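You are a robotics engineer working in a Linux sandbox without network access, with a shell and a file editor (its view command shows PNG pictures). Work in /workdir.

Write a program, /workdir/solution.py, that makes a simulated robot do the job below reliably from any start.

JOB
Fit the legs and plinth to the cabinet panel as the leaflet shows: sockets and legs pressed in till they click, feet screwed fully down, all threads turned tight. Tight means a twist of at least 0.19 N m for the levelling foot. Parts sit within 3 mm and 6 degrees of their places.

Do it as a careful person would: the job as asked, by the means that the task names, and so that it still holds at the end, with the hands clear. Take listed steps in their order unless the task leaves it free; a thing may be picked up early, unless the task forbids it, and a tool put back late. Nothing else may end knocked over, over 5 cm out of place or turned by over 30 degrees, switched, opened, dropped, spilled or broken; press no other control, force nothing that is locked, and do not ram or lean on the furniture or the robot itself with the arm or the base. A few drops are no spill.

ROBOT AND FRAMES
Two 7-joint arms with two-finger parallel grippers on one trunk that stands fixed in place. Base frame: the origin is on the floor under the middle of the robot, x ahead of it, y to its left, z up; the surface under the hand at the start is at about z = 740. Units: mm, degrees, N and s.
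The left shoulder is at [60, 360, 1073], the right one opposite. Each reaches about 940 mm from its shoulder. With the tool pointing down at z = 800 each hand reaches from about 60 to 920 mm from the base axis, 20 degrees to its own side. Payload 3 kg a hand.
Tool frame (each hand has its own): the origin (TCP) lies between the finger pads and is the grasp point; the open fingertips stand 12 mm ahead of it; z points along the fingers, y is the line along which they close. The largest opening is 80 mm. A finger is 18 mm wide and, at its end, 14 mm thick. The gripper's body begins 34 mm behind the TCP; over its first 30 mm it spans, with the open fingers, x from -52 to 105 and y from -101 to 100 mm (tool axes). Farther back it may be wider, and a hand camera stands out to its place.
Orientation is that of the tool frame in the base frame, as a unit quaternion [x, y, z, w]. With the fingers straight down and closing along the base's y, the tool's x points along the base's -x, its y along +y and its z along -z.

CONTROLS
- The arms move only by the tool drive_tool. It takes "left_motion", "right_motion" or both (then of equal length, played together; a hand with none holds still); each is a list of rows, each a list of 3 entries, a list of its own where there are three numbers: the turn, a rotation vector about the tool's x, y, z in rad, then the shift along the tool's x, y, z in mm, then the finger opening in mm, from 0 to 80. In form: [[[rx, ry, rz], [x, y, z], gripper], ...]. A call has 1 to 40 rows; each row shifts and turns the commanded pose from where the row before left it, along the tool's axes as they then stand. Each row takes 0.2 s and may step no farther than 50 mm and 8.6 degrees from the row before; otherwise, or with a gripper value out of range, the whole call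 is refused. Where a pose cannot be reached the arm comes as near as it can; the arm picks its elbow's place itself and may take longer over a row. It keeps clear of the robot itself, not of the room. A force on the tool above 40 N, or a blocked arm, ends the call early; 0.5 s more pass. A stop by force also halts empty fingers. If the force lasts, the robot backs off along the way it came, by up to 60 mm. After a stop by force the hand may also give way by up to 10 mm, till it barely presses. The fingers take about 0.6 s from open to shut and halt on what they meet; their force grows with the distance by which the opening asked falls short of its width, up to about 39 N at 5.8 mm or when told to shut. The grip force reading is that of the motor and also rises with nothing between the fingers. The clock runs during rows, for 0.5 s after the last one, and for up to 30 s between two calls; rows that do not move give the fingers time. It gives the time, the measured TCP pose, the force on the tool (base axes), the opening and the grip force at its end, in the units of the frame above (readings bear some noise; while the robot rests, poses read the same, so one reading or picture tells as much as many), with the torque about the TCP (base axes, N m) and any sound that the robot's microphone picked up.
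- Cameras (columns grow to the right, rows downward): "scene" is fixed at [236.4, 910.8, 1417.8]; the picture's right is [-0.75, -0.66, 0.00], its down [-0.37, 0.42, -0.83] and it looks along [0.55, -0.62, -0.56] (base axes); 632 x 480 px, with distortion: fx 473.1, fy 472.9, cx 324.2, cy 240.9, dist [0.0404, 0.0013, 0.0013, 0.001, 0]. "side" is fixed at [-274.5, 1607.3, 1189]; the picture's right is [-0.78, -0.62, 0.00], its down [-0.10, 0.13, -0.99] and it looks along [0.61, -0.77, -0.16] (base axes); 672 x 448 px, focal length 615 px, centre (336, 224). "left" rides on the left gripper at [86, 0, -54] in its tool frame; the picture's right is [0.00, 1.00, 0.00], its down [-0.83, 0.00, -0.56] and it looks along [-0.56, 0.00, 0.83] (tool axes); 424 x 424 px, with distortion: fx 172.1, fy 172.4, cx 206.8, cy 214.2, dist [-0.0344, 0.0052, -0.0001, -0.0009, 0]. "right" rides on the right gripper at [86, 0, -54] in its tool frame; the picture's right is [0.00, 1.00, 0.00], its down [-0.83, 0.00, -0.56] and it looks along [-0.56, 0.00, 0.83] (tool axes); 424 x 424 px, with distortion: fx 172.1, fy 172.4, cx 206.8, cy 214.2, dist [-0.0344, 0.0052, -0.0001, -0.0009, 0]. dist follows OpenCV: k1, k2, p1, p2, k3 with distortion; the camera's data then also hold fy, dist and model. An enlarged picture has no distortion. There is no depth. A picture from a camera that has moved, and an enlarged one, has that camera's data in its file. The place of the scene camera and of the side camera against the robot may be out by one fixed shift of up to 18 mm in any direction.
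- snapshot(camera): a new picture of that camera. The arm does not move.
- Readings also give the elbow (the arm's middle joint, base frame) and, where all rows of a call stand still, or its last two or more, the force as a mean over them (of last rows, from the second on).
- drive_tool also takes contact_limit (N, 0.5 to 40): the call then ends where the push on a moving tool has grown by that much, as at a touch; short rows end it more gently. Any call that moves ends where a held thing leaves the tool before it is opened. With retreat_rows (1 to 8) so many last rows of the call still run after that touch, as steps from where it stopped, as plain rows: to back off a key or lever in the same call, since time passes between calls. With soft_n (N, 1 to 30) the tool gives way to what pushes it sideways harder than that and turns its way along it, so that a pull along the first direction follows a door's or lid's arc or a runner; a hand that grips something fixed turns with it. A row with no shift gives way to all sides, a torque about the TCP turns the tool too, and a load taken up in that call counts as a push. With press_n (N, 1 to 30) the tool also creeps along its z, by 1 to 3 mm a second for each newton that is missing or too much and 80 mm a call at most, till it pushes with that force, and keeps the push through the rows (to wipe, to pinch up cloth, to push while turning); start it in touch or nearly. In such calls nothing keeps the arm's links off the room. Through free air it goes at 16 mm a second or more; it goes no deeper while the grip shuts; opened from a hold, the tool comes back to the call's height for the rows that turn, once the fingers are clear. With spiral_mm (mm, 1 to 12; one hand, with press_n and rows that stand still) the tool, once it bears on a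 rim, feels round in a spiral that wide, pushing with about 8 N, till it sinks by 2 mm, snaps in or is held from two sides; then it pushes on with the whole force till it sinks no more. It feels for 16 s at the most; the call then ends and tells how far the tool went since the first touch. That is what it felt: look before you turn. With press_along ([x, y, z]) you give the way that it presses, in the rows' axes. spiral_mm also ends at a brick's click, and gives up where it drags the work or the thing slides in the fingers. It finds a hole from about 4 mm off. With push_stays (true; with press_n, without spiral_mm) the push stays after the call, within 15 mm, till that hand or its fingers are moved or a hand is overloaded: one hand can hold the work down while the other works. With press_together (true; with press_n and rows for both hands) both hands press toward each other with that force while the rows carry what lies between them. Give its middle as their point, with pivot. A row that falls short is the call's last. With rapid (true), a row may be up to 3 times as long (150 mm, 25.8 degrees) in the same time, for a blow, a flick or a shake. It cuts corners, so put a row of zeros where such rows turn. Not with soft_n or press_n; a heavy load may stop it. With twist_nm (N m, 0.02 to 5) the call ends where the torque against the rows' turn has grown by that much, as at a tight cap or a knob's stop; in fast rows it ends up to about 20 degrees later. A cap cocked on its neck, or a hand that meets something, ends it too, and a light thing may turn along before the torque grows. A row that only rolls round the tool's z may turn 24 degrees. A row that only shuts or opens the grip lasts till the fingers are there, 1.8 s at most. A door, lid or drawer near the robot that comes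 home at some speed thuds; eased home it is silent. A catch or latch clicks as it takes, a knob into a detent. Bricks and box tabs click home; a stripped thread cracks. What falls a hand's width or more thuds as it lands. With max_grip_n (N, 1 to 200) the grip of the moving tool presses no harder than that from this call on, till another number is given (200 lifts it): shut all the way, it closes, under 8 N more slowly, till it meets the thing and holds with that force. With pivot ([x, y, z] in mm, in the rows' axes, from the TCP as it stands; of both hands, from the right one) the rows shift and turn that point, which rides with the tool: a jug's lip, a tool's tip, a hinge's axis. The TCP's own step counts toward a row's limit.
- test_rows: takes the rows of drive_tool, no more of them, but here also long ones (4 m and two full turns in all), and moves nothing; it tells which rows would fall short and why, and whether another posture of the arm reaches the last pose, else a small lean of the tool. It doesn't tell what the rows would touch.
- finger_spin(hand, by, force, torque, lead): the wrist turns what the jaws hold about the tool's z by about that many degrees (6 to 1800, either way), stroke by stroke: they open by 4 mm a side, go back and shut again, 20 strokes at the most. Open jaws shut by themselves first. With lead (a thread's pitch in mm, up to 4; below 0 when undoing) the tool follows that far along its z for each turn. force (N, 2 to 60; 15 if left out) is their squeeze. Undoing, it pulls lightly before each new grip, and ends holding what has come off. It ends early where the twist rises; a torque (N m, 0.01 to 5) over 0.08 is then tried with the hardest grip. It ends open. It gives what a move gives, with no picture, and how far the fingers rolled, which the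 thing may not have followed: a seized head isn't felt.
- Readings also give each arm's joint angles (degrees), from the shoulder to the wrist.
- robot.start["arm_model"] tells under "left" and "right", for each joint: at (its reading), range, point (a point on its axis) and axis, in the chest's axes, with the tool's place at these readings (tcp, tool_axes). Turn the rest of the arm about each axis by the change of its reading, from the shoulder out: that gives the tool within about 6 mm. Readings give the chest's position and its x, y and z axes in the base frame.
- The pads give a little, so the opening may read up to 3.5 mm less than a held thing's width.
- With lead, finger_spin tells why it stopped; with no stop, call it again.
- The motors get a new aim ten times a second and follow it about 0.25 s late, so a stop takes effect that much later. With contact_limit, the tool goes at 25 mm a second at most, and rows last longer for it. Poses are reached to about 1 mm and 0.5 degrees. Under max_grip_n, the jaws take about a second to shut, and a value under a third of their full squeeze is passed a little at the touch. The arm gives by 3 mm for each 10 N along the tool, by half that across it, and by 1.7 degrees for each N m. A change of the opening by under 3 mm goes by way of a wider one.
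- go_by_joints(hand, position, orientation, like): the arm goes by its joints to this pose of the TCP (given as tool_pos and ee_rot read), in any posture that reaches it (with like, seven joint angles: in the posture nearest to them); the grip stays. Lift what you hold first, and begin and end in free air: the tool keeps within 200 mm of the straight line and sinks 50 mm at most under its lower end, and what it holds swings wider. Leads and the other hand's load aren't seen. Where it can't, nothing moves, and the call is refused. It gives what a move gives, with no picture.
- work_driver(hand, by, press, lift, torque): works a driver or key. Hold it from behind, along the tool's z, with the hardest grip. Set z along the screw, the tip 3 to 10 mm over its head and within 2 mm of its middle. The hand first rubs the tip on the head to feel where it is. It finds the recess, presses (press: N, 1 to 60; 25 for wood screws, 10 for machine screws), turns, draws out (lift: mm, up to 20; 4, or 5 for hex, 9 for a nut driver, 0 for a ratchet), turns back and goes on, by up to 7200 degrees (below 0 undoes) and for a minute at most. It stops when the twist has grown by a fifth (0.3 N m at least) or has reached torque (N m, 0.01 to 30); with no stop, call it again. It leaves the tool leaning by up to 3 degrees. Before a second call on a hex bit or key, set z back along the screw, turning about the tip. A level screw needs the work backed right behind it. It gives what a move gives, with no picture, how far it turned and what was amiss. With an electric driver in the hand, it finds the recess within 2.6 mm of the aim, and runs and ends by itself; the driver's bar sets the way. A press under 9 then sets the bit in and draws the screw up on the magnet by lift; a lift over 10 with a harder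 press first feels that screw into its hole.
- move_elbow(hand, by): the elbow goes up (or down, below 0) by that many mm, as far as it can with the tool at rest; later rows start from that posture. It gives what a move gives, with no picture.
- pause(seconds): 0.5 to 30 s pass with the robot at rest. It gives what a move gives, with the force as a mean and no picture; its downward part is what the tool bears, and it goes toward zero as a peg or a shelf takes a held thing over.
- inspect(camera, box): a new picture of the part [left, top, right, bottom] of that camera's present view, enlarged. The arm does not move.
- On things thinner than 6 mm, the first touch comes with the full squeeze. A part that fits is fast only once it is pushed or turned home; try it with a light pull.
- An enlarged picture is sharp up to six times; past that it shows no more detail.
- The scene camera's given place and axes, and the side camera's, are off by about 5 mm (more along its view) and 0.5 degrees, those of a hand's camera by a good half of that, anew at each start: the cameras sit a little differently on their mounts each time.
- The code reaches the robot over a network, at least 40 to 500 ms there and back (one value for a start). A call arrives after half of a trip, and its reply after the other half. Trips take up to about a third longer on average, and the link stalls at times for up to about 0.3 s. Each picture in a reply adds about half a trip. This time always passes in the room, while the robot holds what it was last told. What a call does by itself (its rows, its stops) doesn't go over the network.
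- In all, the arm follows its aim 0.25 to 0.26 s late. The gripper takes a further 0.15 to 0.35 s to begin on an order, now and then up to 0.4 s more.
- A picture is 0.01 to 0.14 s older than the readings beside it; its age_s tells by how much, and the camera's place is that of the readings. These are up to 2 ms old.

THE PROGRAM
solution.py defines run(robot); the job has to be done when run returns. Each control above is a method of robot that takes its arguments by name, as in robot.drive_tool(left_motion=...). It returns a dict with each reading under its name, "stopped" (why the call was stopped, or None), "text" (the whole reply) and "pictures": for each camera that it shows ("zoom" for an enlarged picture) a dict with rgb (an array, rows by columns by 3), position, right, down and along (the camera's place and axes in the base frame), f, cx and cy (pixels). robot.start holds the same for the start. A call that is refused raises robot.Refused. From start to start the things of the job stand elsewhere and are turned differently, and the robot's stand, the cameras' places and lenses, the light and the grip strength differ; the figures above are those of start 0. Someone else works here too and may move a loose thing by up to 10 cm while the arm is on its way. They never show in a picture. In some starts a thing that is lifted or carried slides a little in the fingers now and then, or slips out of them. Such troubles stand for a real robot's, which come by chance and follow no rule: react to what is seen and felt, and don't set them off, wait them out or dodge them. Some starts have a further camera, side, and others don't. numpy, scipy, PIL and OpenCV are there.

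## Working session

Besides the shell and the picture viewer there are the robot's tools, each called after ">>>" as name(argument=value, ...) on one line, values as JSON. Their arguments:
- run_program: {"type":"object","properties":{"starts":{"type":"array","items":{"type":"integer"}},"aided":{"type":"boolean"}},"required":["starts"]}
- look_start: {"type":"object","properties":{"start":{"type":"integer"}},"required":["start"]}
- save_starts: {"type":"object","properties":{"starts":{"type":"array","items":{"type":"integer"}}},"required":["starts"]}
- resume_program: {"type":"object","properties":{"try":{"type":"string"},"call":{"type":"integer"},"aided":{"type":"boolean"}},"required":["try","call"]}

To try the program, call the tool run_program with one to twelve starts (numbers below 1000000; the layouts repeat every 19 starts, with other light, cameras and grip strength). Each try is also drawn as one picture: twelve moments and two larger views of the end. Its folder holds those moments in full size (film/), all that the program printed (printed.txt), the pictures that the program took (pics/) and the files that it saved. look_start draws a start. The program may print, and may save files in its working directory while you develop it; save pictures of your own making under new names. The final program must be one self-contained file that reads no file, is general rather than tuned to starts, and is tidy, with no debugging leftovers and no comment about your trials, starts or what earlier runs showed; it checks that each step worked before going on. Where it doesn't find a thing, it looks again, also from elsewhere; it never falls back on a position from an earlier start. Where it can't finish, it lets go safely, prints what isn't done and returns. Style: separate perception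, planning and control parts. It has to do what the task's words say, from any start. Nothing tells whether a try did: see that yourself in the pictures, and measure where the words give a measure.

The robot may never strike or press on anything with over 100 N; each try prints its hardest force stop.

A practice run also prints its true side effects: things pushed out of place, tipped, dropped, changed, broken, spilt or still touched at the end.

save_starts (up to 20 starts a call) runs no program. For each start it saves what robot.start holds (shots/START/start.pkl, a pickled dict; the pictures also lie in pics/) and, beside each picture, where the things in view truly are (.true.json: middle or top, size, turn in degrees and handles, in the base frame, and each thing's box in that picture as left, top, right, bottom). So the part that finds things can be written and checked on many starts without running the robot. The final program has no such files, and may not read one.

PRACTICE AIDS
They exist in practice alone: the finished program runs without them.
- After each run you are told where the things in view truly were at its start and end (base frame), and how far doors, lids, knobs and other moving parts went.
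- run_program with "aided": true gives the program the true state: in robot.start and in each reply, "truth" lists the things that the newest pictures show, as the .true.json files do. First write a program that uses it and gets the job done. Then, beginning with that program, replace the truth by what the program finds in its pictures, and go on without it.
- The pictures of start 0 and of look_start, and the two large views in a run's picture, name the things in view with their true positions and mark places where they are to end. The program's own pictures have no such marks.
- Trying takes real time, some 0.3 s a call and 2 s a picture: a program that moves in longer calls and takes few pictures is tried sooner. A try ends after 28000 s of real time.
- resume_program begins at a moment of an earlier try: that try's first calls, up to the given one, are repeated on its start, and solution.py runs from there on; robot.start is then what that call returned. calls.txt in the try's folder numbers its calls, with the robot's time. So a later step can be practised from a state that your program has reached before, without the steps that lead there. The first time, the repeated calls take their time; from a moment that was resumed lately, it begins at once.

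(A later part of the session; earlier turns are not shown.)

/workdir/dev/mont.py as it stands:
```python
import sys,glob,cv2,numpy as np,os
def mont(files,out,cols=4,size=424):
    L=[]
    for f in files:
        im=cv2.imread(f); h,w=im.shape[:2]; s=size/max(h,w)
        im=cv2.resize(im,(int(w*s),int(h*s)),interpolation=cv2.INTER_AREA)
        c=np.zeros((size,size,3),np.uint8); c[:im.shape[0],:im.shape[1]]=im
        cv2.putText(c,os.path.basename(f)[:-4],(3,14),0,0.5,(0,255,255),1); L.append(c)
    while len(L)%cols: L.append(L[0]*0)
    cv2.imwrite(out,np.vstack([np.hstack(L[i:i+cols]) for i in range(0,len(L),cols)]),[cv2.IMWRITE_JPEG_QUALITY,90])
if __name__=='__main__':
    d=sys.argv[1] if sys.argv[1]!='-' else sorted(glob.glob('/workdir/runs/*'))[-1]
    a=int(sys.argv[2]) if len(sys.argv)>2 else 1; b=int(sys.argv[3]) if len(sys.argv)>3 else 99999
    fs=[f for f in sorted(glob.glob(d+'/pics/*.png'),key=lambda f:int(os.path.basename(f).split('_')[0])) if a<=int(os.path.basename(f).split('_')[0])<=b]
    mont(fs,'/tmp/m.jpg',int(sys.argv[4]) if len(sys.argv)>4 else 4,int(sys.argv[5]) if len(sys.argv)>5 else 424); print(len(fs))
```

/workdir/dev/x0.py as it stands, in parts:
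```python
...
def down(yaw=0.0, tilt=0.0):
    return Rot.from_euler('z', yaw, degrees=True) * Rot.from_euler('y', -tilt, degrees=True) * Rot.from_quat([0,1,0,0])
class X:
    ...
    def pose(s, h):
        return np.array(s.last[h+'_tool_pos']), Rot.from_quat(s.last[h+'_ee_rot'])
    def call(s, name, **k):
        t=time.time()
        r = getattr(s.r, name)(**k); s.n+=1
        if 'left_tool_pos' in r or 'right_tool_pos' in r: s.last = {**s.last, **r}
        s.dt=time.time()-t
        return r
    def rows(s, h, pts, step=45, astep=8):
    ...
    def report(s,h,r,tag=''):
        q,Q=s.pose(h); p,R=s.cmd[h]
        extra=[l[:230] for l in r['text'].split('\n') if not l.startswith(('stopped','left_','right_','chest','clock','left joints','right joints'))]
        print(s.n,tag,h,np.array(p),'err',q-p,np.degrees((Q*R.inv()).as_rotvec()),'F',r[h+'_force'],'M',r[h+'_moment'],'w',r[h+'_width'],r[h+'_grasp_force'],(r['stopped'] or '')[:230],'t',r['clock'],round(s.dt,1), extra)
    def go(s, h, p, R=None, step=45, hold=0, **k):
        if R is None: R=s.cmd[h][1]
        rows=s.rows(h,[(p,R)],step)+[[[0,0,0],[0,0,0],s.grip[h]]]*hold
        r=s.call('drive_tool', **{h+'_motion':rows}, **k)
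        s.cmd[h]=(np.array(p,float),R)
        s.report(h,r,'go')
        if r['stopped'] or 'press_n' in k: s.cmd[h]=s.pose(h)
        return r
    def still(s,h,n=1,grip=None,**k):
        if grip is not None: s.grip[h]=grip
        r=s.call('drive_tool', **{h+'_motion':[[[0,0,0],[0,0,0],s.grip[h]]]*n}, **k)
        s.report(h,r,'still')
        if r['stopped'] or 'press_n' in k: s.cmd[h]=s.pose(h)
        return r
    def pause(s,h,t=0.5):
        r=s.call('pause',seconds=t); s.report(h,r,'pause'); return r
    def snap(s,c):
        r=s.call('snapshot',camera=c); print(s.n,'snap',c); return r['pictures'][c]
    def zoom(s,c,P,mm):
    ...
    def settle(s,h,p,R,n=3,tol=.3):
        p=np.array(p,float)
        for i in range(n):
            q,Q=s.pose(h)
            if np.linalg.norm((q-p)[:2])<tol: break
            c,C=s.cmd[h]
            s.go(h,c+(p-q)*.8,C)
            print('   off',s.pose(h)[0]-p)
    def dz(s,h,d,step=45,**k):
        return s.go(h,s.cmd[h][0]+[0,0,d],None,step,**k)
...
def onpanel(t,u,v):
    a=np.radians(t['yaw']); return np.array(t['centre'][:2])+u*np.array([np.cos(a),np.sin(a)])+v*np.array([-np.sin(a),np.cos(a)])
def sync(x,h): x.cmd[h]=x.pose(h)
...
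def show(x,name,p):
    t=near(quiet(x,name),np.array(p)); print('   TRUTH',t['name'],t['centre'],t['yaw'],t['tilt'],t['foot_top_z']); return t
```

View /tmp/m.jpg

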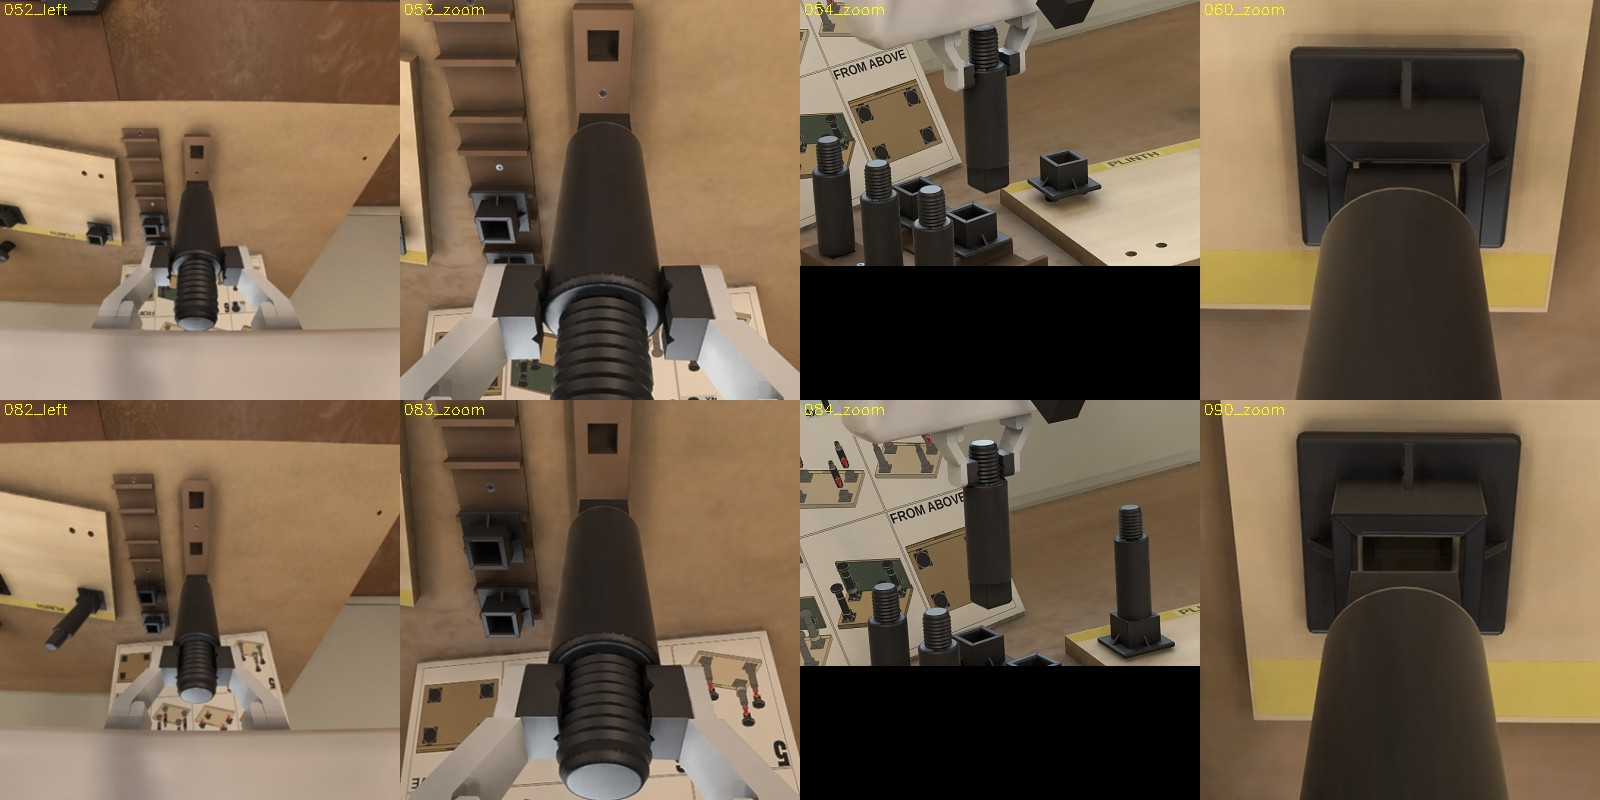

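```bash
cd /workdir/dev; cat > e1.py <<'EOF'
def run(robot):
    x=X(robot); L='left'; x.grip[L]=56
    x.cams={c:x.snap(c) for c in ('scene','side')}
    pn=show(x,'panel',[700,200])
    x.go(L,[650,100,1000],down(0))
    x.zoom('side',[650,100,1100],420); x.zoom('scene',[650,100,1100],420)
    x.go(L,[650,100,1000],down(-90))
    x.zoom('side',[650,100,1100],420); x.zoom('scene',[650,100,1100],420)
    for cp,u,drop in (((634,-14),106,0),((616,-117),-106,1)):
        c=show(x,'clip',cp); a=np.radians(c['yaw']); rc=np.array(c['centre'][:2])-8*np.array([np.cos(a),np.sin(a)])
        R=down(c['yaw']); x.grip[L]=62
        x.go(L,[*rc,1000],R); x.go(L,[*rc,790]); x.settle(L,[*rc,790],R,2)
        x.dz(L,-28,10,contact_limit=8)
        x.still(L,1,grip=0)
        x.dz(L,40,10); x.go(L,[*rc,960])
        x.snap(L); x.zoom(L,x.pose(L)[0]+[0,0,-10],100); show(x,'clip',rc)
        lg=show(x,'tube',onpanel(pn,u,62)); t=np.array(lg['centre'][:2])+[lg['tilt'],0]; R=down(pn['yaw']+90)
        x.go(L,[*t,960],R); x.go(L,[*t,920],R); x.settle(L,[*t,920],R,2)
        x.zoom(L,[*t,900],100)
        x.dz(L,-60,10,contact_limit=5)
        x.zoom(L,[*t,860],100); show(x,'clip',t)
        x.still(L,1,grip=62)
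        x.pause(L)
        show(x,'clip',t)
        x.dz(L,100); sync(x,L); x.zoom('side',[*t,830],160)
        show(x,'clip',t)
    f=show(x,'foot',[718,-20]); rc=f['centre'][:2]; R=down(0); x.grip[L]=76
    x.go(L,[*rc,1000],R); x.go(L,[*rc,810]); x.settle(L,[*rc,810],R,2)
    x.dz(L,-32,10,contact_limit=8)
    x.still(L,1,grip=0)
    x.dz(L,40,10); x.go(L,[*rc,980])
    x.snap(L); x.zoom(L,x.pose(L)[0]+[0,0,-10],100); x.zoom('side',x.pose(L)[0]+[0,0,-10],150); show(x,'foot',rc)
    lg=show(x,'tube',onpanel(pn,106,62)); t=np.array(lg['centre'][:2])+[lg['tilt'],0]
    x.go(L,[*t,980],R); x.go(L,[*t,940],R); x.settle(L,[*t,940],R,2)
    x.zoom(L,[*t,900],100)
    x.dz(L,-25,5,contact_limit=4)
    show(x,'foot',t); x.zoom('side',[*t,880],160)
    for i in range(3):
        r=x.call('finger_spin',hand=L,by=1800,force=20,torque=0.28,lead=3); x.report(L,r,'spin'); 
        if i==0: print(r['text'])
        show(x,'foot',t); show(x,'panel',t);x.zoom('side',[*t,880],160)
        if r['stopped']: break
EOF
cat x0.py e1.py > ../solution.py
```

```text
(no output)
```

>>> resume_program(try="runs/007_start9", call=86, aided=true)

```text
start 9: the program ran to its end; ended at 302 s after 93 calls; force stops 3, the hardest at 40 N; side effects: none; picture: runs/008_start9/film.png
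truly, at the start (base frame, mm): cabinet bottom panel middle [717.0, 208.0, 749.0], turned -101.0 degrees; plinth clip middle [634.0, -14.0, 749.0], turned -93.0 degrees; plinth clip middle [616.0, -117.0, 749.0], turned -91.0 degrees; cabinet plinth middle [732.0, -207.0, 816.0], turned -90.0 degrees; leg socket middle [611.0, 430.0, 767.0], turned -90.0 degrees; leg tube middle [613.0, 530.0, 806.0], turned -90.0 degrees; levelling foot middle [718.0, -20.0, 762.0], turned -92.0 degrees; leg socket middle [695.0, 430.0, 767.0], turned -90.0 degrees; leg tube middle [689.0, 530.0, 806.0], turned -90.0 degrees; levelling foot middle [696.0, -131.0, 762.0], turned -105.0 degrees; leg socket middle [779.0, 430.0, 767.0], turned -90.0 degrees; leg tube middle [765.0, 530.0, 806.0], turned -90.0 degrees; levelling foot middle [792.0, -14.0, 762.0], turned -84.0 degrees; leg socket middle [863.0, 430.0, 767.0], turned -90.0 degrees; leg tube middle [841.0, 530.0, 806.0], turned -90.0 degrees; levelling foot middle [887.0, -17.0, 762.0], turned -94.0 degrees
truly, at the end (base frame, mm): cabinet bottom panel middle [718.0, 208.0, 749.0], turned -101.0 degrees; plinth clip middle [768.0, 92.0, 797.0], turned -8.0 degrees; plinth clip middle [616.0, -117.0, 749.0], turned -91.0 degrees; cabinet plinth middle [732.0, -207.0, 816.0], turned -90.0 degrees; leg socket middle [799.0, 299.0, 768.0], turned -101.0 degrees; leg tube middle [801.0, 299.0, 831.0], turned -101.0 degrees; levelling foot middle [760.0, 93.0, 885.0], turned -14.0 degrees; leg socket middle [759.0, 93.0, 768.0], turned -101.0 degrees; leg tube middle [759.0, 93.0, 830.0], turned -101.0 degrees; levelling foot middle [696.0, -131.0, 762.0], turned -105.0 degrees; leg socket middle [779.0, 430.0, 767.0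], turned -90.0 degrees; leg tube middle [765.0, 530.0, 806.0], turned -90.0 degrees; levelling foot middle [792.0, -14.0, 762.0], turned -84.0 degrees; leg socket middle [863.0, 430.0, 767.0], turned -90.0 degrees; leg tube middle [841.0, 530.0, 806.0], turned -90.0 degrees; levelling foot middle [887.0, -17.0, 762.0], turned -94.0 degrees
61.08  90.88 942.88] err [ 0.42  1.72 -3.28] [-0.11  0.23  0.11] F [0.8, -1.2, -0.8] M [0.0, 0.0, 0.02] w 53.3 24.9  t 197.2 1.0 ['stops so far: 3, the hardest at 40 N']
   off [ 0.5  0.6 -0.4]
82 zoom left [np.float64(761.0), np.float64(92.0), 900] 3.07 times; it has an f, cx and cy of its own 1.1
83 go left [761.08  90.88 917.88] err [-0.08  0.92 -0.48] [-0.11  0.11  0.11] F [-0.3, 0.8, -0.5] M [0.01, -0.05, 0.01] w 53.3 25.0  t 199.3 2.6 ['stops so far: 3, the hardest at 40 N']
   TRUTH levelling foot [760.0, 92.0, 904.0] -92.0 0 [882.0, 926.0]
85 zoom side [np.float64(761.0), np.float64(92.0), 880] 6.49 times; it has an f, cx and cy of its own 1.4
86 spin left [761.08  90.88 917.88] err [-1.78  2.52 -8.68] [ -0.29   0.29 129.84] F [-0.5, 0.3, 0.4] M [0.02, 0.03, -0.01] w 67.8 0.1  t 265.5 86.2 ['stops so far: 3, the hardest at 40 N', 'fingers rolled: 1130.0', 'strokes: 7']
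clock: 265.5
left_tool_pos: [759.3, 93.4, 909.2]
left_ee_rot: [0.906, -0.424, 0.002, 0.002]
left_force: [-0.5, 0.3, 0.4]
left_mean force: [-0.01, -0.15, -0.18]
left_moment: [0.02, 0.03, -0.01]
left_width: 67.8
left_grasp_force: 0.1
left_joint angles: [-5.7, 54.0, 40.6, 71.8, -34.9, 66.1, -193.5]
left_elbow: [355.8, 336.4, 1207.6]
right_tool_pos: [591.1, -205.4, 1000.8]
right_ee_rot: [-0.002, 1.0, 0.021, 0.002]
right_force: [-0.3, -0.3, 0.7]
right_mean force: [-0.12, 0.12, -0.06]
right_moment: [0.02, 0.0, -0.02]
right_width: 80.0
right_grasp_force: 0.1
right_joint angles: [10.4, 5.1, 5.4, 123.4, 2.3, 50.7, 14.2]
right_elbow: [166.5, -335.4, 1382.6]
chest position: [-0.1, 0.0, 1073.2]
chest axes: [[1.0, 0.0, 0.0], [0.0, 1.0, 0.0], [0.0, 0.0, 1.0]]
stops so far: 3, the hardest at 40 N
fingers rolled: 1130.0
strokes: 7
   TRUTH levelling foot [760.0, 93.0, 888.0] -142.0 0 [866.0, 910.0]
   TRUTH cabinet bottom panel [718.0, 208.0, 749.0] -101.0 0 [740.0, 758.0]
89 zoom side [np.float64(761.0), np.float64(92.0), 880] 6.49 times; it has an f, cx and cy of its own 1.4
90 spin left [761.08  90.88 917.88] err [ -1.78   2.72 -10.68] [ -0.24  -0.12 -48.77] F [0.2, -0.4, -0.3] M [0.02, 0.01, 0.0] w 67.3 0.2 the twist at the wrist rose to the torque asked for t 301.0 43.6 ['stops so far: 3, the hardest at 40 N', 'fingers rolled: 235.0', 'strokes: 4']
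   TRUTH levelling foot [760.0, 93.0, 885.0] -14.0 0 [863.0, 908.0]
   TRUTH cabinet bottom panel [718.0, 208.0, 749.0] -101.0 0 [740.0, 758.0]
93 zoom side [np.float64(761.0), np.float64(92.0), 880] 6.49 times; it has an f, cx and cy of its own 0.9
```

```bash
cd /workdir; d=$(ls -d runs/* | tail -1); cat $d/printed.txt | grep 'TRUTH\|still\|stopped\|spin\|heard\|turn\|rror' | cut -c1-420; rm $d/pics/*scene.png; python3 dev/mont.py - 1 999 5 400
```

```text
   TRUTH cabinet bottom panel [718.0, 208.0, 749.0] -101.0 0 [740.0, 758.0]
   TRUTH plinth clip [634.0, -14.0, 749.0] -93.0 0 [740.0, 758.0]
16 still left [631.17  -1.87 765.52] err [ 1.13 -2.63 -3.62] [0.09 0.4  0.32] F [0.5, -0.4, -0.1] M [-0.02, 0.0, 0.02] w 41.0 24.8  t 131.7 1.6 []
   TRUTH plinth clip [634.0, -13.0, 946.0] -92.0 0 [937.0, 955.0]
   TRUTH leg tube [759.0, 92.0, 830.0] -101.0 1 [768.0, 892.0]
   TRUTH plinth clip [769.0, 91.0, 846.0] -10.0 2 [836.0, 856.0]
31 still left [759.6   95.68 863.52] err [ 0.2  -3.28 -4.42] [0.12 0.1  0.22] F [-0.2, 0.5, -0.2] M [-0.01, 0.01, 0.0] w 61.9 0.1  t 147.3 2.8 []
   TRUTH plinth clip [768.0, 92.0, 797.0] -9.0 1 [788.0, 807.0]
   TRUTH plinth clip [768.0, 92.0, 797.0] -9.0 1 [788.0, 807.0]
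   TRUTH plinth clip [616.0, -117.0, 749.0] -91.0 0 [740.0, 758.0]
38 go left [ 616.14 -109.   1000.  ] err [28.06 40.9  -8.  ] [-0.73  0.41 13.59] F [-0.6, 0.3, 0.3] M [0.03, -0.02, 0.01] w 61.9 0.0 stopped in row 11 (right hand): the force on the tool passed its limit at 40 N (the readings are from after the stop); the commanded pose is now the measured one t 155.3 2.1 ['left hand out of reach, approached as far as the arm can: row 11 (row 11: the arm would meet the other arm; sho
39 go left [ 616.14 -109.    790.  ] err [ 22.86  34.3  152.8 ] [-0.07 -0.09  0.23] F [0.7, 1.3, 0.3] M [-0.07, -0.01, -0.04] w 61.9 0.0 stopped in row 3 (left hand): the force on the tool passed its limit at 40 N (the readings are from after the stop) (hand on the other arm); the commanded pose is now the measured one t 156.6 1.1 ['left hand out of reach, approached as far as the arm can: row 2 (row 2: the arm would
43 still left [ 602.98 -127.58  682.48] err [ 35.12  50.08 244.72] [-0.4   0.61 -0.08] F [0.5, 2.9, 1.6] M [-0.33, 0.13, -0.09] w 0.0 18.8  t 161.3 1.5 ['stops so far: 2, the hardest at 40 N']
45 go left [ 616.14 -109.    960.  ] err [24.16 32.3  36.7 ] [-0.7  -0.33 -0.32] F [-0.1, -0.3, -0.5] M [-0.02, -0.01, 0.0] w 0.0 18.8 stopped in row 3 (right hand): the force on the tool passed its limit at 40 N (the readings are from after the stop); the commanded pose is now the measured one t 163.9 1.2 ['stops so far: 3, the hardest at 40 N']
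   TRUTH plinth clip [616.0, -117.0, 749.0] -91.0 0 [740.0, 758.0]
   TRUTH leg tube [802.0, 298.0, 831.0] -101.0 2 [769.0, 893.0]
55 go left [802.96 296.72 859.12] err [ 0.94  0.68 45.38] [ 0.49  0.3  -0.14] F [0.2, 0.1, 0.8] M [0.01, 0.02, 0.01] w 0.0 18.7 stopped in row 3 (left hand): the force on the tool changed by as much as was asked; the commanded pose now lies on the row's line, as far along as the tool got t 172.8 2.6 ['stops so far: 3, the hardest at 40 N']
   TRUTH plinth clip [768.0, 92.0, 797.0] -9.0 1 [788.0, 807.0]
58 still left [803.9 297.4 904.5] err [0.2 0.2 0.1] [-0.01 -0.11 -0.  ] F [-0.9, -0.1, -0.1] M [-0.01, -0.01, -0.01] w 62.3 0.0  t 174.8 2.5 ['stops so far: 3, the hardest at 40 N']
   TRUTH plinth clip [768.0, 92.0, 797.0] -9.0 1 [788.0, 807.0]
   TRUTH plinth clip [768.0, 92.0, 797.0] -9.0 1 [788.0, 807.0]
   TRUTH levelling foot [718.0, -20.0, 762.0] -92.0 0 [740.0, 784.0]
70 still left [719.04 -20.96 775.76] err [0.16 1.16 0.24] [-0.11  0.23  0.11] F [0.0, -0.7, 1.0] M [0.01, -0.03, 0.01] w 53.3 24.5  t 188.4 1.7 ['stops so far: 3, the hardest at 40 N']
   TRUTH levelling foot [718.0, -20.0, 966.0] -92.0 0 [944.0, 988.0]
   TRUTH leg tube [760.0, 92.0, 830.0] -101.0 1 [768.0, 892.0]
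   TRUTH levelling foot [760.0, 92.0, 904.0] -92.0 0 [882.0, 926.0]
86 spin left [761.08  90.88 917.88] err [-1.78  2.52 -8.68] [ -0.29   0.29 129.84] F [-0.5, 0.3, 0.4] M [0.02, 0.03, -0.01] w 67.8 0.1  t 265.5 86.2 ['stops so far: 3, the hardest at 40 N', 'fingers rolled: 1130.0', 'strokes: 7']
   TRUTH levelling foot [760.0, 93.0, 888.0] -142.0 0 [866.0, 910.0]
   TRUTH cabinet bottom panel [718.0, 208.0, 749.0] -101.0 0 [740.0, 758.0]
90 spin left [761.08  90.88 917.88] err [ -1.78   2.72 -10.68] [ -0.24  -0.12 -48.77] F [0.2, -0.4, -0.3] M [0.02, 0.01, 0.0] w 67.3 0.2 the twist at the wrist rose to the torque asked for t 301.0 43.6 ['stops so far: 3, the hardest at 40 N', 'fingers rolled: 235.0', 'strokes: 4']
   TRUTH levelling foot [760.0, 93.0, 885.0] -14.0 0 [863.0, 908.0]
   TRUTH cabinet bottom panel [718.0, 208.0, 749.0] -101.0 0 [740.0, 758.0]
22
```

View /tmp/m.jpg

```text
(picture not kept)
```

```bash
cd /workdir/dev; cat > e1.py <<'EOF'
def run(robot):
    x=X(robot); L='left'; x.grip[L]=0
    x.cams={c:x.snap(c) for c in ('scene','side')}
    x.go('right',[420,-520,1080],down(0))
    p0,R0=x.pose(L)
    x.dz(L,15,5,hold=3); x.cmd[L]=(p0,R0)
    pn=show(x,'panel',[700,200])
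    c0=np.array(pn['centre'],float); 
    def at(c,dy):
        Q=Rot.from_euler('z',dy,degrees=True); return np.array([*c,c0[2]])+Q.apply(p0-c0), Q*R0
    pts=[at([690,200],0)]+[at([690,200],-d) for d in np.arange(5,101,5)]
    for chunk in (pts[:1],pts[1:8],pts[8:15],pts[15:]):
        r=x.call('drive_tool',left_motion=x.rows(L,chunk,10,4)); x.cmd[L]=chunk[-1]; x.report(L,r,'drag')
        show(x,'panel',[700,200]); show(x,'socket',x.pose(L)[0])
    x.still(L,1,grip=56); x.dz(L,150)
    show(x,'panel',[700,200])
EOF
cat x0.py e1.py > ../solution.py
```

```text
(no output)
```

>>> resume_program(try="runs/005_start0", call=25, aided=true)

```text
start 0: the program ran to its end; ended at 52 s after 20 calls; force stops 0; side effects: none; picture: runs/009_start0/film.png
truly, at the start (base frame, mm): cabinet bottom panel middle [765.0, 187.0, 749.0], turned -80.0 degrees; plinth clip middle [579.0, -23.0, 749.0], turned -91.0 degrees; plinth clip middle [586.0, -149.0, 749.0], turned -93.0 degrees; cabinet plinth middle [732.0, -207.0, 816.0], turned -90.0 degrees; leg socket middle [611.0, 430.0, 767.0], turned -90.0 degrees; leg tube middle [613.0, 530.0, 806.0], turned -90.0 degrees; levelling foot middle [697.0, -37.0, 762.0], turned -77.0 degrees; leg socket middle [695.0, 430.0, 767.0], turned -90.0 degrees; leg tube middle [689.0, 530.0, 806.0], turned -90.0 degrees; levelling foot middle [711.0, -141.0, 762.0], turned -85.0 degrees; leg socket middle [779.0, 430.0, 767.0], turned -90.0 degrees; leg tube middle [765.0, 530.0, 806.0], turned -90.0 degrees; levelling foot middle [842.0, -39.0, 762.0], turned -101.0 degrees; leg socket middle [863.0, 430.0, 767.0], turned -90.0 degrees; leg tube middle [841.0, 530.0, 806.0], turned -90.0 degrees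; levelling foot middle [821.0, -125.0, 762.0], turned -77.0 degrees
truly, at the end (base frame, mm): cabinet bottom panel middle [693.0, 197.0, 749.0], turned -178.0 degrees; plinth clip middle [579.0, -23.0, 749.0], turned -91.0 degrees; plinth clip middle [586.0, -149.0, 749.0], turned -93.0 degrees; cabinet plinth middle [732.0, -207.0, 816.0], turned -90.0 degrees; leg socket middle [795.0, 281.0, 768.0], turned -178.0 degrees; leg tube middle [613.0, 530.0, 806.0], turned -90.0 degrees; levelling foot middle [697.0, -37.0, 762.0], turned -77.0 degrees; leg socket middle [695.0, 430.0, 767.0], turned -90.0 degrees; leg tube middle [689.0, 530.0, 806.0], turned -90.0 degrees; levelling foot middle [711.0, -141.0, 762.0], turned -85.0 degrees; leg socket middle [779.0, 430.0, 767.0], turned -90.0 degrees; leg tube middle [765.0, 530.0, 806.0], turned -90.0 degrees; levelling foot middle [842.0, -39.0, 762.0], turned -101.0 degrees; leg socket middle [863.0, 430.0, 767.0], turned -90.0 degrees; leg tube middle [841.0, 530.0, 806.0], turned -90.0 degrees; levelling foot middle [821.0, -125.0, 762.0], turned -77.0 degrees
1 snap scene
2 snap side
3 go right [ 420. -520. 1080.] err [2.4 1.  1.5] [0. 0. 0.] F [0.4, 1.0, 0.1] M [0.02, 0.0, 0.01] w 79.9 0.1  t 30.9 9.1 []
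4 go left [669.  276.6 801.4] err [ -0.5   0.1 -15.1] [ 0.09 -0.07  0.16] F [1.8, -1.0, -1.0] M [-0.22, -0.13, -0.13] w 33.5 38.7  t 32.9 4.4 []
   TRUTH cabinet bottom panel [765.0, 188.0, 749.0] -80.0 0 [740.0, 758.0]
6 drag left [594.  288.6 786.4] err [0.8 1.4 0.3] [ 0.09 -0.07  0.9 ] F [3.4, -0.1, -3.5] M [-0.19, -0.1, 0.31] w 33.5 39.0  t 35.8 5.2 []
   TRUTH cabinet bottom panel [693.0, 203.0, 749.0] -79.0 0 [740.0, 758.0]
   TRUTH leg socket [594.0, 290.0, 768.0] -79.0 0 [747.0, 788.0]
9 drag left [662.18 327.64 786.4 ] err [-0.68  1.26  0.6 ] [-0.13  0.1   0.18] F [0.4, 0.2, -2.0] M [-0.09, 0.1, 0.46] w 33.6 38.6  t 40.0 8.0 []
   TRUTH cabinet bottom panel [694.0, 201.0, 749.0] -113.0 0 [740.0, 758.0]
   TRUTH leg socket [662.0, 330.0, 768.0] -114.0 1 [747.0, 789.0]
12 drag left [740.42 320.51 786.4 ] err [0.48 0.89 0.9 ] [-0.15  0.02 -0.16] F [1.7, 0.5, -1.5] M [-0.01, 0.02, 0.64] w 33.5 39.1  t 44.2 6.9 []
   TRUTH cabinet bottom panel [695.0, 198.0, 749.0] -148.0 0 [740.0, 758.0]
   TRUTH leg socket [742.0, 322.0, 768.0] -149.0 0 [748.0, 789.0]
15 drag left [793.92 279.16 786.4 ] err [-0.02  1.94  0.8 ] [0.09 0.32 0.18] F [2.5, -1.8, -4.2] M [-0.02, 0.12, 0.65] w 33.5 39.4  t 48.1 5.9 []
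   TRUTH cabinet bottom panel [693.0, 197.0, 749.0] -178.0 0 [740.0, 758.0]
   TRUTH leg socket [795.0, 281.0, 768.0] -178.0 0 [748.0, 789.0]
18 still left [793.92 279.16 786.4 ] err [0.28 1.64 1.9 ] [0.09 0.32 0.3 ] F [-0.3, 0.1, -0.8] M [-0.03, 0.02, 0.01] w 55.9 0.0  t 50.1 1.9 []
19 go left [793.92 279.16 936.4 ] err [0.58 2.64 2.1 ] [0.09 0.32 0.3 ] F [0.2, -0.2, -0.6] M [-0.03, -0.01, 0.03] w 55.9 0.2  t 51.6 0.8 []
   TRUTH cabinet bottom panel [693.0, 197.0, 749.0] -178.0 0 [740.0, 758.0]
```

```bash
cd /workdir/dev; cat > e1.py <<'EOF'
def run(robot):
    x=X(robot); L='left'
    x.report=lambda *a,**k:None
    def seq(tag,d,n,**k):
        out=[]
        for i in range(n):
            x.go(L,x.cmd[L][0]+d,**k); e=x.pose(L)[0]-x.cmd[L][0]; out.append('%.1f,%.1f,%.1f'%tuple(e))
        print(tag,' | '.join(out))
    x.go('right',[420,-520,1080],down(0))
    for p in ([790,140,900],[590,280,900]):
        x.go(L,np.add(p,[0,0,80]),down(0)); seq('in',[0,0,-80],1)
        seq('hold',[0,0,0],3)
        seq('down2',[0,0,-2],8)
        seq('x+.4',[.4,0,0],8); seq('x-.4',[-.4,0,0],8)
        seq('y+.4',[0,.4,0],8); seq('y-.4',[0,-.4,0],8)
        seq('down10 slow',[0,0,-10],3,step=2)
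        seq('up30',[0,0,30],1); seq('down10 cl',[0,0,-10],3,step=2,contact_limit=8)
        seq('up30',[0,0,30],1,hold=5); seq('down10 hold',[0,0,-10],3,step=2,hold=5)
EOF
cat x0.py e1.py > ../solution.py
```

```text
(no output)
```

>>> run_program(starts=[9,3])

```text
start 9: the program ran to its end; ended at 132 s after 113 calls; force stops 0; side effects: none; picture: runs/010_start9/film.png
truly, at the start (base frame, mm): cabinet bottom panel middle [717.0, 208.0, 749.0], turned -101.0 degrees; plinth clip middle [634.0, -14.0, 749.0], turned -93.0 degrees; plinth clip middle [616.0, -117.0, 749.0], turned -91.0 degrees; cabinet plinth middle [732.0, -207.0, 816.0], turned -90.0 degrees; leg socket middle [611.0, 430.0, 767.0], turned -90.0 degrees; leg tube middle [613.0, 530.0, 806.0], turned -90.0 degrees; levelling foot middle [718.0, -20.0, 762.0], turned -92.0 degrees; leg socket middle [695.0, 430.0, 767.0], turned -90.0 degrees; leg tube middle [689.0, 530.0, 806.0], turned -90.0 degrees; levelling foot middle [696.0, -131.0, 762.0], turned -105.0 degrees; leg socket middle [779.0, 430.0, 767.0], turned -90.0 degrees; leg tube middle [765.0, 530.0, 806.0], turned -90.0 degrees; levelling foot middle [792.0, -14.0, 762.0], turned -84.0 degrees; leg socket middle [863.0, 430.0, 767.0], turned -90.0 degrees; leg tube middle [841.0, 530.0, 806.0], turned -90.0 degrees; levelling foot middle [887.0, -17.0, 762.0], turned -94.0 degrees
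truly, at the end (base frame, mm): cabinet bottom panel middle [717.0, 208.0, 749.0], turned -101.0 degrees; plinth clip middle [634.0, -14.0, 749.0], turned -93.0 degrees; plinth clip middle [616.0, -117.0, 749.0], turned -91.0 degrees; cabinet plinth middle [732.0, -207.0, 816.0], turned -90.0 degrees; leg socket middle [611.0, 430.0, 767.0], turned -90.0 degrees; leg tube middle [613.0, 530.0, 806.0], turned -90.0 degrees; levelling foot middle [718.0, -20.0, 762.0], turned -92.0 degrees; leg socket middle [695.0, 430.0, 767.0], turned -90.0 degrees; leg tube middle [689.0, 530.0, 806.0], turned -90.0 degrees; levelling foot middle [696.0, -131.0, 762.0], turned -105.0 degrees; leg socket middle [779.0, 430.0, 767.0], turned -90.0 degrees; leg tube middle [765.0, 530.0, 806.0], turned -90.0 degrees; levelling foot middle [792.0, -14.0, 762.0], turned -84.0 degrees; leg socket middle [863.0, 430.0, 767.0], turned -90.0 degrees; leg tube middle [841.0, 530.0, 806.0], turned -90.0 degrees; levelling foot middle [887.0, -17.0, 762.0], turned -94.0 degrees
in -0.6,0.8,0.8
hold -0.5,0.9,0.8 | -0.5,0.9,0.8 | -0.5,0.9,0.8
down2 -0.5,0.7,0.2 | -0.6,0.9,0.2 | -0.2,-0.1,0.6 | -1.1,-0.3,0.3 | 0.0,0.0,0.8 | -0.3,0.1,0.5 | -0.1,0.2,0.2 | -0.1,-0.2,0.5
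x+.4 0.0,-1.2,0.7 | 0.5,-0.5,0.4 | -0.1,0.4,0.8 | -0.3,-0.7,0.7 | -0.3,-1.7,0.5 | -0.6,-1.6,0.7 | -0.3,-0.9,-0.4 | -0.6,-1.0,0.4
x-.4 -0.2,-0.9,0.4 | 0.2,-1.0,0.4 | 0.1,0.0,0.5 | 0.4,-0.1,0.3 | 0.2,-0.6,0.7 | 0.5,-0.5,0.4 | 0.1,-0.8,0.4 | 0.5,-0.7,0.3
y+.4 1.0,0.3,0.3 | 0.5,0.7,0.3 | 0.3,-0.3,0.1 | 0.2,0.5,0.2 | 0.2,-0.0,0.1 | 0.9,-0.3,-0.9 | -0.1,-1.1,-0.8 | -0.3,-0.2,-0.8
y-.4 -0.3,0.1,-0.8 | -0.3,0.5,0.1 | 1.2,-0.0,0.1 | 1.4,-0.4,-1.3 | 0.9,-0.3,0.1 | 0.9,0.4,-0.3 | 0.2,-0.8,0.5 | 0.3,-0.3,0.6
down10 slow 0.2,-0.2,-0.2 | -0.4,-0.6,0.4 | -0.7,-0.3,0.0
up30 -1.0,-0.2,-1.4
down10 cl -0.2,-0.3,0.5 | 0.3,-1.2,0.9 | 0.6,0.0,0.8
up30 -0.5,-0.3,0.9
down10 hold -0.6,-0.2,0.3 | 0.0,-0.1,-0.5 | -0.4,-0.4,0.6
in 0.2,-2.8,3.3
hold 0.2,-2.8,2.4 | 0.2,-2.8,2.4 | 0.2,-2.8,2.4
down2 0.8,-1.6,2.3 | 0.2,-0.8,2.2 | -0.2,0.9,1.4 | 0.7,-1.1,1.3 | 0.0,-0.9,0.6 | -0.2,0.4,0.5 | -0.6,1.3,0.8 | -0.4,-0.1,0.9
x+.4 -0.6,0.1,0.0 | -1.0,0.1,0.1 | -1.0,0.6,-0.1 | -0.9,-0.9,0.3 | -0.5,-0.5,0.0 | 0.1,0.3,0.1 | -0.3,0.3,0.1 | -0.2,-1.1,0.3
x-.4 0.2,-1.0,0.3 | 0.0,0.0,0.2 | -0.5,-0.3,-0.7 | -0.1,-0.2,-0.8 | -0.6,-0.9,-0.7 | -0.1,-0.7,0.3 | 0.2,-0.8,0.3 | -0.6,-0.2,0.3
y+.4 -0.5,-0.7,0.2 | 0.2,-0.4,0.2 | -0.4,0.1,0.2 | -0.4,-0.4,0.3 | -0.6,0.3,0.2 | -0.5,-0.1,0.3 | -0.1,0.7,0.2 | -0.1,0.2,0.1
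y-.4 0.3,-0.5,0.2 | 0.3,0.0,0.1 | -0.2,-0.9,0.2 | -0.2,-0.4,0.3 | 0.2,-1.1,0.4 | 0.2,-0.6,0.3 | 0.2,-0.2,0.3 | 0.5,-0.6,-0.9
down10 slow 0.1,-0.1,0.7 | -0.5,0.7,0.9 | 0.3,1.1,0.4
up30 0.1,-1.7,0.4
down10 cl -1.3,-0.4,-0.2 | -0.3,-0.1,0.6 | -0.5,-0.7,-0.1
up30 -2.6,-1.7,-1.8
down10 hold -0.7,-1.6,-0.5 | -0.6,-1.2,0.4 | -1.3,0.2,0.8

start 3: the program ran to its end; ended at 117 s after 113 calls; force stops 0; side effects: none; picture: runs/010_start3/film.png
truly, at the start (base frame, mm): cabinet bottom panel middle [760.0, 213.0, 749.0], turned -96.0 degrees; plinth clip middle [606.0, -37.0, 749.0], turned -70.0 degrees; plinth clip middle [620.0, -128.0, 749.0], turned -82.0 degrees; cabinet plinth middle [732.0, -207.0, 816.0], turned -90.0 degrees; leg socket middle [611.0, 430.0, 767.0], turned -90.0 degrees; leg tube middle [613.0, 530.0, 806.0], turned -90.0 degrees; levelling foot middle [694.0, -13.0, 762.0], turned -105.0 degrees; leg socket middle [695.0, 430.0, 767.0], turned -90.0 degrees; leg tube middle [689.0, 530.0, 806.0], turned -90.0 degrees; levelling foot middle [714.0, -95.0, 762.0], turned -85.0 degrees; leg socket middle [779.0, 430.0, 767.0], turned -90.0 degrees; leg tube middle [765.0, 530.0, 806.0], turned -90.0 degrees; levelling foot middle [779.0, -7.0, 762.0], turned -112.0 degrees; leg socket middle [863.0, 430.0, 767.0], turned -90.0 degrees; leg tube middle [841.0, 530.0, 806.0], turned -90.0 degrees; levelling foot middle [866.0, -140.0, 762.0], turned -73.0 degrees
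truly, at the end (base frame, mm): cabinet bottom panel middle [760.0, 213.0, 749.0], turned -96.0 degrees; plinth clip middle [606.0, -37.0, 749.0], turned -70.0 degrees; plinth clip middle [620.0, -128.0, 749.0], turned -82.0 degrees; cabinet plinth middle [732.0, -207.0, 816.0], turned -90.0 degrees; leg socket middle [611.0, 430.0, 767.0], turned -90.0 degrees; leg tube middle [613.0, 530.0, 806.0], turned -90.0 degrees; levelling foot middle [694.0, -13.0, 762.0], turned -105.0 degrees; leg socket middle [695.0, 430.0, 767.0], turned -90.0 degrees; leg tube middle [689.0, 530.0, 806.0], turned -90.0 degrees; levelling foot middle [714.0, -95.0, 762.0], turned -85.0 degrees; leg socket middle [779.0, 430.0, 767.0], turned -90.0 degrees; leg tube middle [765.0, 530.0, 806.0], turned -90.0 degrees; levelling foot middle [779.0, -7.0, 762.0], turned -112.0 degrees; leg socket middle [863.0, 430.0, 767.0], turned -90.0 degrees; leg tube middle [841.0, 530.0, 806.0], turned -90.0 degrees; levelling foot middle [866.0, -140.0, 762.0], turned -73.0 degrees
in 1.0,-0.5,-1.6
hold 0.5,-0.2,-1.7 | 0.5,-0.2,-1.6 | 0.5,-0.2,-1.6
down2 0.4,-0.3,-0.5 | 0.1,-0.3,-0.4 | 1.5,0.1,-0.4 | 0.3,-0.2,-0.1 | 0.6,0.0,-0.4 | 0.2,1.2,-0.3 | 0.7,0.2,-0.5 | 0.4,0.5,-0.1
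x+.4 -0.1,0.4,-0.3 | 0.5,0.6,-0.4 | 0.1,0.6,-0.3 | -0.3,0.6,-0.3 | 0.4,-0.2,0.7 | 0.0,0.0,0.3 | -0.3,0.0,0.4 | -0.8,0.0,0.3
x-.4 -0.4,0.0,0.3 | 0.0,0.0,0.3 | -0.7,0.5,0.8 | -0.5,0.5,0.4 | -0.1,0.5,0.4 | 0.3,0.5,0.5 | -0.6,1.1,0.3 | -0.2,1.0,0.2
y+.4 -0.2,0.6,0.3 | -0.2,0.2,0.3 | 0.8,0.3,-0.7 | 0.8,-0.2,-0.6 | 0.5,0.2,-0.7 | 0.6,-0.2,0.6 | 0.1,0.3,0.7 | 0.1,-0.2,0.8
y-.4 0.1,0.2,0.7 | -0.2,0.1,0.7 | -0.2,0.5,0.5 | 0.1,-0.1,0.6 | 0.1,0.3,0.6 | -0.6,-0.5,-0.8 | -0.3,-0.9,0.3 | -0.2,-0.1,0.0
down10 slow 0.5,0.4,0.7 | 0.1,-0.1,0.3 | -0.4,-0.2,0.9
up30 -0.6,-0.1,-0.2
down10 cl -0.7,0.9,0.6 | -0.1,0.5,0.4 | -0.1,-0.1,0.8
up30 -0.8,-0.4,0.5
down10 hold 0.1,0.0,0.3 | 0.6,-0.3,0.6 | 0.4,-0.1,0.3
in 0.1,0.9,-1.4
hold 0.0,0.9,-1.6 | 0.1,0.9,-1.6 | 0.0,0.9,-1.6
down2 0.2,0.8,-1.0 | 0.6,0.2,-0.4 | 0.3,0.4,0.0 | 0.4,0.3,-0.3 | 0.3,0.4,-0.2 | -0.6,0.2,-0.1 | 0.5,0.2,-0.3 | -0.2,0.4,0.2
x+.4 -0.5,0.5,0.3 | -0.1,0.8,0.2 | -0.6,0.8,0.1 | 0.6,0.0,0.3 | 0.2,0.1,0.2 | -0.2,0.1,0.2 | -0.6,0.1,0.2 | -0.5,0.3,1.0
x-.4 -0.2,0.1,0.8 | 0.4,0.2,-0.3 | 0.5,0.7,0.1 | -0.5,0.1,0.1 | -0.1,0.1,0.1 | 0.3,0.1,0.1 | 0.0,-0.2,0.2 | 0.5,-0.2,0.2
y+.4 0.5,-0.6,0.2 | 0.1,0.2,0.3 | 0.2,-0.2,0.3 | -0.1,0.3,0.5 | -0.1,-0.1,0.5 | -0.4,0.5,0.1 | -0.3,0.1,0.2 | -0.3,-0.3,0.2
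y-.4 -0.3,0.1,0.2 | -0.3,0.5,0.2 | -1.2,-0.4,0.1 | -1.0,0.7,-0.1 | -0.4,0.0,0.2 | -0.5,0.5,0.2 | -0.5,0.9,0.2 | -0.3,0.3,0.1
down10 slow 0.1,0.0,0.1 | 0.0,0.1,0.9 | -1.1,-0.2,0.6
up30 -1.4,0.1,-0.5
down10 cl -0.7,-0.3,0.6 | -0.2,-0.1,0.5 | -0.2,0.5,-0.3
up30 -0.2,-1.2,0.9
down10 hold 0.2,0.5,0.4 | -0.1,-0.4,-0.2 | 0.7,0.0,-0.7
```

```bash
cd /workdir; for d in $(ls -d runs/* | tail -2); do cat $d/printed.txt; done
```

```text
in 1.0,-0.5,-1.6
hold 0.5,-0.2,-1.7 | 0.5,-0.2,-1.6 | 0.5,-0.2,-1.6
down2 0.4,-0.3,-0.5 | 0.1,-0.3,-0.4 | 1.5,0.1,-0.4 | 0.3,-0.2,-0.1 | 0.6,0.0,-0.4 | 0.2,1.2,-0.3 | 0.7,0.2,-0.5 | 0.4,0.5,-0.1
x+.4 -0.1,0.4,-0.3 | 0.5,0.6,-0.4 | 0.1,0.6,-0.3 | -0.3,0.6,-0.3 | 0.4,-0.2,0.7 | 0.0,0.0,0.3 | -0.3,0.0,0.4 | -0.8,0.0,0.3
x-.4 -0.4,0.0,0.3 | 0.0,0.0,0.3 | -0.7,0.5,0.8 | -0.5,0.5,0.4 | -0.1,0.5,0.4 | 0.3,0.5,0.5 | -0.6,1.1,0.3 | -0.2,1.0,0.2
y+.4 -0.2,0.6,0.3 | -0.2,0.2,0.3 | 0.8,0.3,-0.7 | 0.8,-0.2,-0.6 | 0.5,0.2,-0.7 | 0.6,-0.2,0.6 | 0.1,0.3,0.7 | 0.1,-0.2,0.8
y-.4 0.1,0.2,0.7 | -0.2,0.1,0.7 | -0.2,0.5,0.5 | 0.1,-0.1,0.6 | 0.1,0.3,0.6 | -0.6,-0.5,-0.8 | -0.3,-0.9,0.3 | -0.2,-0.1,0.0
down10 slow 0.5,0.4,0.7 | 0.1,-0.1,0.3 | -0.4,-0.2,0.9
up30 -0.6,-0.1,-0.2
down10 cl -0.7,0.9,0.6 | -0.1,0.5,0.4 | -0.1,-0.1,0.8
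up30 -0.8,-0.4,0.5
down10 hold 0.1,0.0,0.3 | 0.6,-0.3,0.6 | 0.4,-0.1,0.3
in 0.1,0.9,-1.4
hold 0.0,0.9,-1.6 | 0.1,0.9,-1.6 | 0.0,0.9,-1.6
down2 0.2,0.8,-1.0 | 0.6,0.2,-0.4 | 0.3,0.4,0.0 | 0.4,0.3,-0.3 | 0.3,0.4,-0.2 | -0.6,0.2,-0.1 | 0.5,0.2,-0.3 | -0.2,0.4,0.2
x+.4 -0.5,0.5,0.3 | -0.1,0.8,0.2 | -0.6,0.8,0.1 | 0.6,0.0,0.3 | 0.2,0.1,0.2 | -0.2,0.1,0.2 | -0.6,0.1,0.2 | -0.5,0.3,1.0
x-.4 -0.2,0.1,0.8 | 0.4,0.2,-0.3 | 0.5,0.7,0.1 | -0.5,0.1,0.1 | -0.1,0.1,0.1 | 0.3,0.1,0.1 | 0.0,-0.2,0.2 | 0.5,-0.2,0.2
y+.4 0.5,-0.6,0.2 | 0.1,0.2,0.3 | 0.2,-0.2,0.3 | -0.1,0.3,0.5 | -0.1,-0.1,0.5 | -0.4,0.5,0.1 | -0.3,0.1,0.2 | -0.3,-0.3,0.2
y-.4 -0.3,0.1,0.2 | -0.3,0.5,0.2 | -1.2,-0.4,0.1 | -1.0,0.7,-0.1 | -0.4,0.0,0.2 | -0.5,0.5,0.2 | -0.5,0.9,0.2 | -0.3,0.3,0.1
down10 slow 0.1,0.0,0.1 | 0.0,0.1,0.9 | -1.1,-0.2,0.6
up30 -1.4,0.1,-0.5
down10 cl -0.7,-0.3,0.6 | -0.2,-0.1,0.5 | -0.2,0.5,-0.3
up30 -0.2,-1.2,0.9
down10 hold 0.2,0.5,0.4 | -0.1,-0.4,-0.2 | 0.7,0.0,-0.7
in -0.6,0.8,0.8
hold -0.5,0.9,0.8 | -0.5,0.9,0.8 | -0.5,0.9,0.8
down2 -0.5,0.7,0.2 | -0.6,0.9,0.2 | -0.2,-0.1,0.6 | -1.1,-0.3,0.3 | 0.0,0.0,0.8 | -0.3,0.1,0.5 | -0.1,0.2,0.2 | -0.1,-0.2,0.5
x+.4 0.0,-1.2,0.7 | 0.5,-0.5,0.4 | -0.1,0.4,0.8 | -0.3,-0.7,0.7 | -0.3,-1.7,0.5 | -0.6,-1.6,0.7 | -0.3,-0.9,-0.4 | -0.6,-1.0,0.4
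x-.4 -0.2,-0.9,0.4 | 0.2,-1.0,0.4 | 0.1,0.0,0.5 | 0.4,-0.1,0.3 | 0.2,-0.6,0.7 | 0.5,-0.5,0.4 | 0.1,-0.8,0.4 | 0.5,-0.7,0.3
y+.4 1.0,0.3,0.3 | 0.5,0.7,0.3 | 0.3,-0.3,0.1 | 0.2,0.5,0.2 | 0.2,-0.0,0.1 | 0.9,-0.3,-0.9 | -0.1,-1.1,-0.8 | -0.3,-0.2,-0.8
y-.4 -0.3,0.1,-0.8 | -0.3,0.5,0.1 | 1.2,-0.0,0.1 | 1.4,-0.4,-1.3 | 0.9,-0.3,0.1 | 0.9,0.4,-0.3 | 0.2,-0.8,0.5 | 0.3,-0.3,0.6
down10 slow 0.2,-0.2,-0.2 | -0.4,-0.6,0.4 | -0.7,-0.3,0.0
up30 -1.0,-0.2,-1.4
down10 cl -0.2,-0.3,0.5 | 0.3,-1.2,0.9 | 0.6,0.0,0.8
up30 -0.5,-0.3,0.9
down10 hold -0.6,-0.2,0.3 | 0.0,-0.1,-0.5 | -0.4,-0.4,0.6
in 0.2,-2.8,3.3
hold 0.2,-2.8,2.4 | 0.2,-2.8,2.4 | 0.2,-2.8,2.4
down2 0.8,-1.6,2.3 | 0.2,-0.8,2.2 | -0.2,0.9,1.4 | 0.7,-1.1,1.3 | 0.0,-0.9,0.6 | -0.2,0.4,0.5 | -0.6,1.3,0.8 | -0.4,-0.1,0.9
x+.4 -0.6,0.1,0.0 | -1.0,0.1,0.1 | -1.0,0.6,-0.1 | -0.9,-0.9,0.3 | -0.5,-0.5,0.0 | 0.1,0.3,0.1 | -0.3,0.3,0.1 | -0.2,-1.1,0.3
x-.4 0.2,-1.0,0.3 | 0.0,0.0,0.2 | -0.5,-0.3,-0.7 | -0.1,-0.2,-0.8 | -0.6,-0.9,-0.7 | -0.1,-0.7,0.3 | 0.2,-0.8,0.3 | -0.6,-0.2,0.3
y+.4 -0.5,-0.7,0.2 | 0.2,-0.4,0.2 | -0.4,0.1,0.2 | -0.4,-0.4,0.3 | -0.6,0.3,0.2 | -0.5,-0.1,0.3 | -0.1,0.7,0.2 | -0.1,0.2,0.1
y-.4 0.3,-0.5,0.2 | 0.3,0.0,0.1 | -0.2,-0.9,0.2 | -0.2,-0.4,0.3 | 0.2,-1.1,0.4 | 0.2,-0.6,0.3 | 0.2,-0.2,0.3 | 0.5,-0.6,-0.9
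down10 slow 0.1,-0.1,0.7 | -0.5,0.7,0.9 | 0.3,1.1,0.4
up30 0.1,-1.7,0.4
down10 cl -1.3,-0.4,-0.2 | -0.3,-0.1,0.6 | -0.5,-0.7,-0.1
up30 -2.6,-1.7,-1.8
down10 hold -0.7,-1.6,-0.5 | -0.6,-1.2,0.4 | -1.3,0.2,0.8
```

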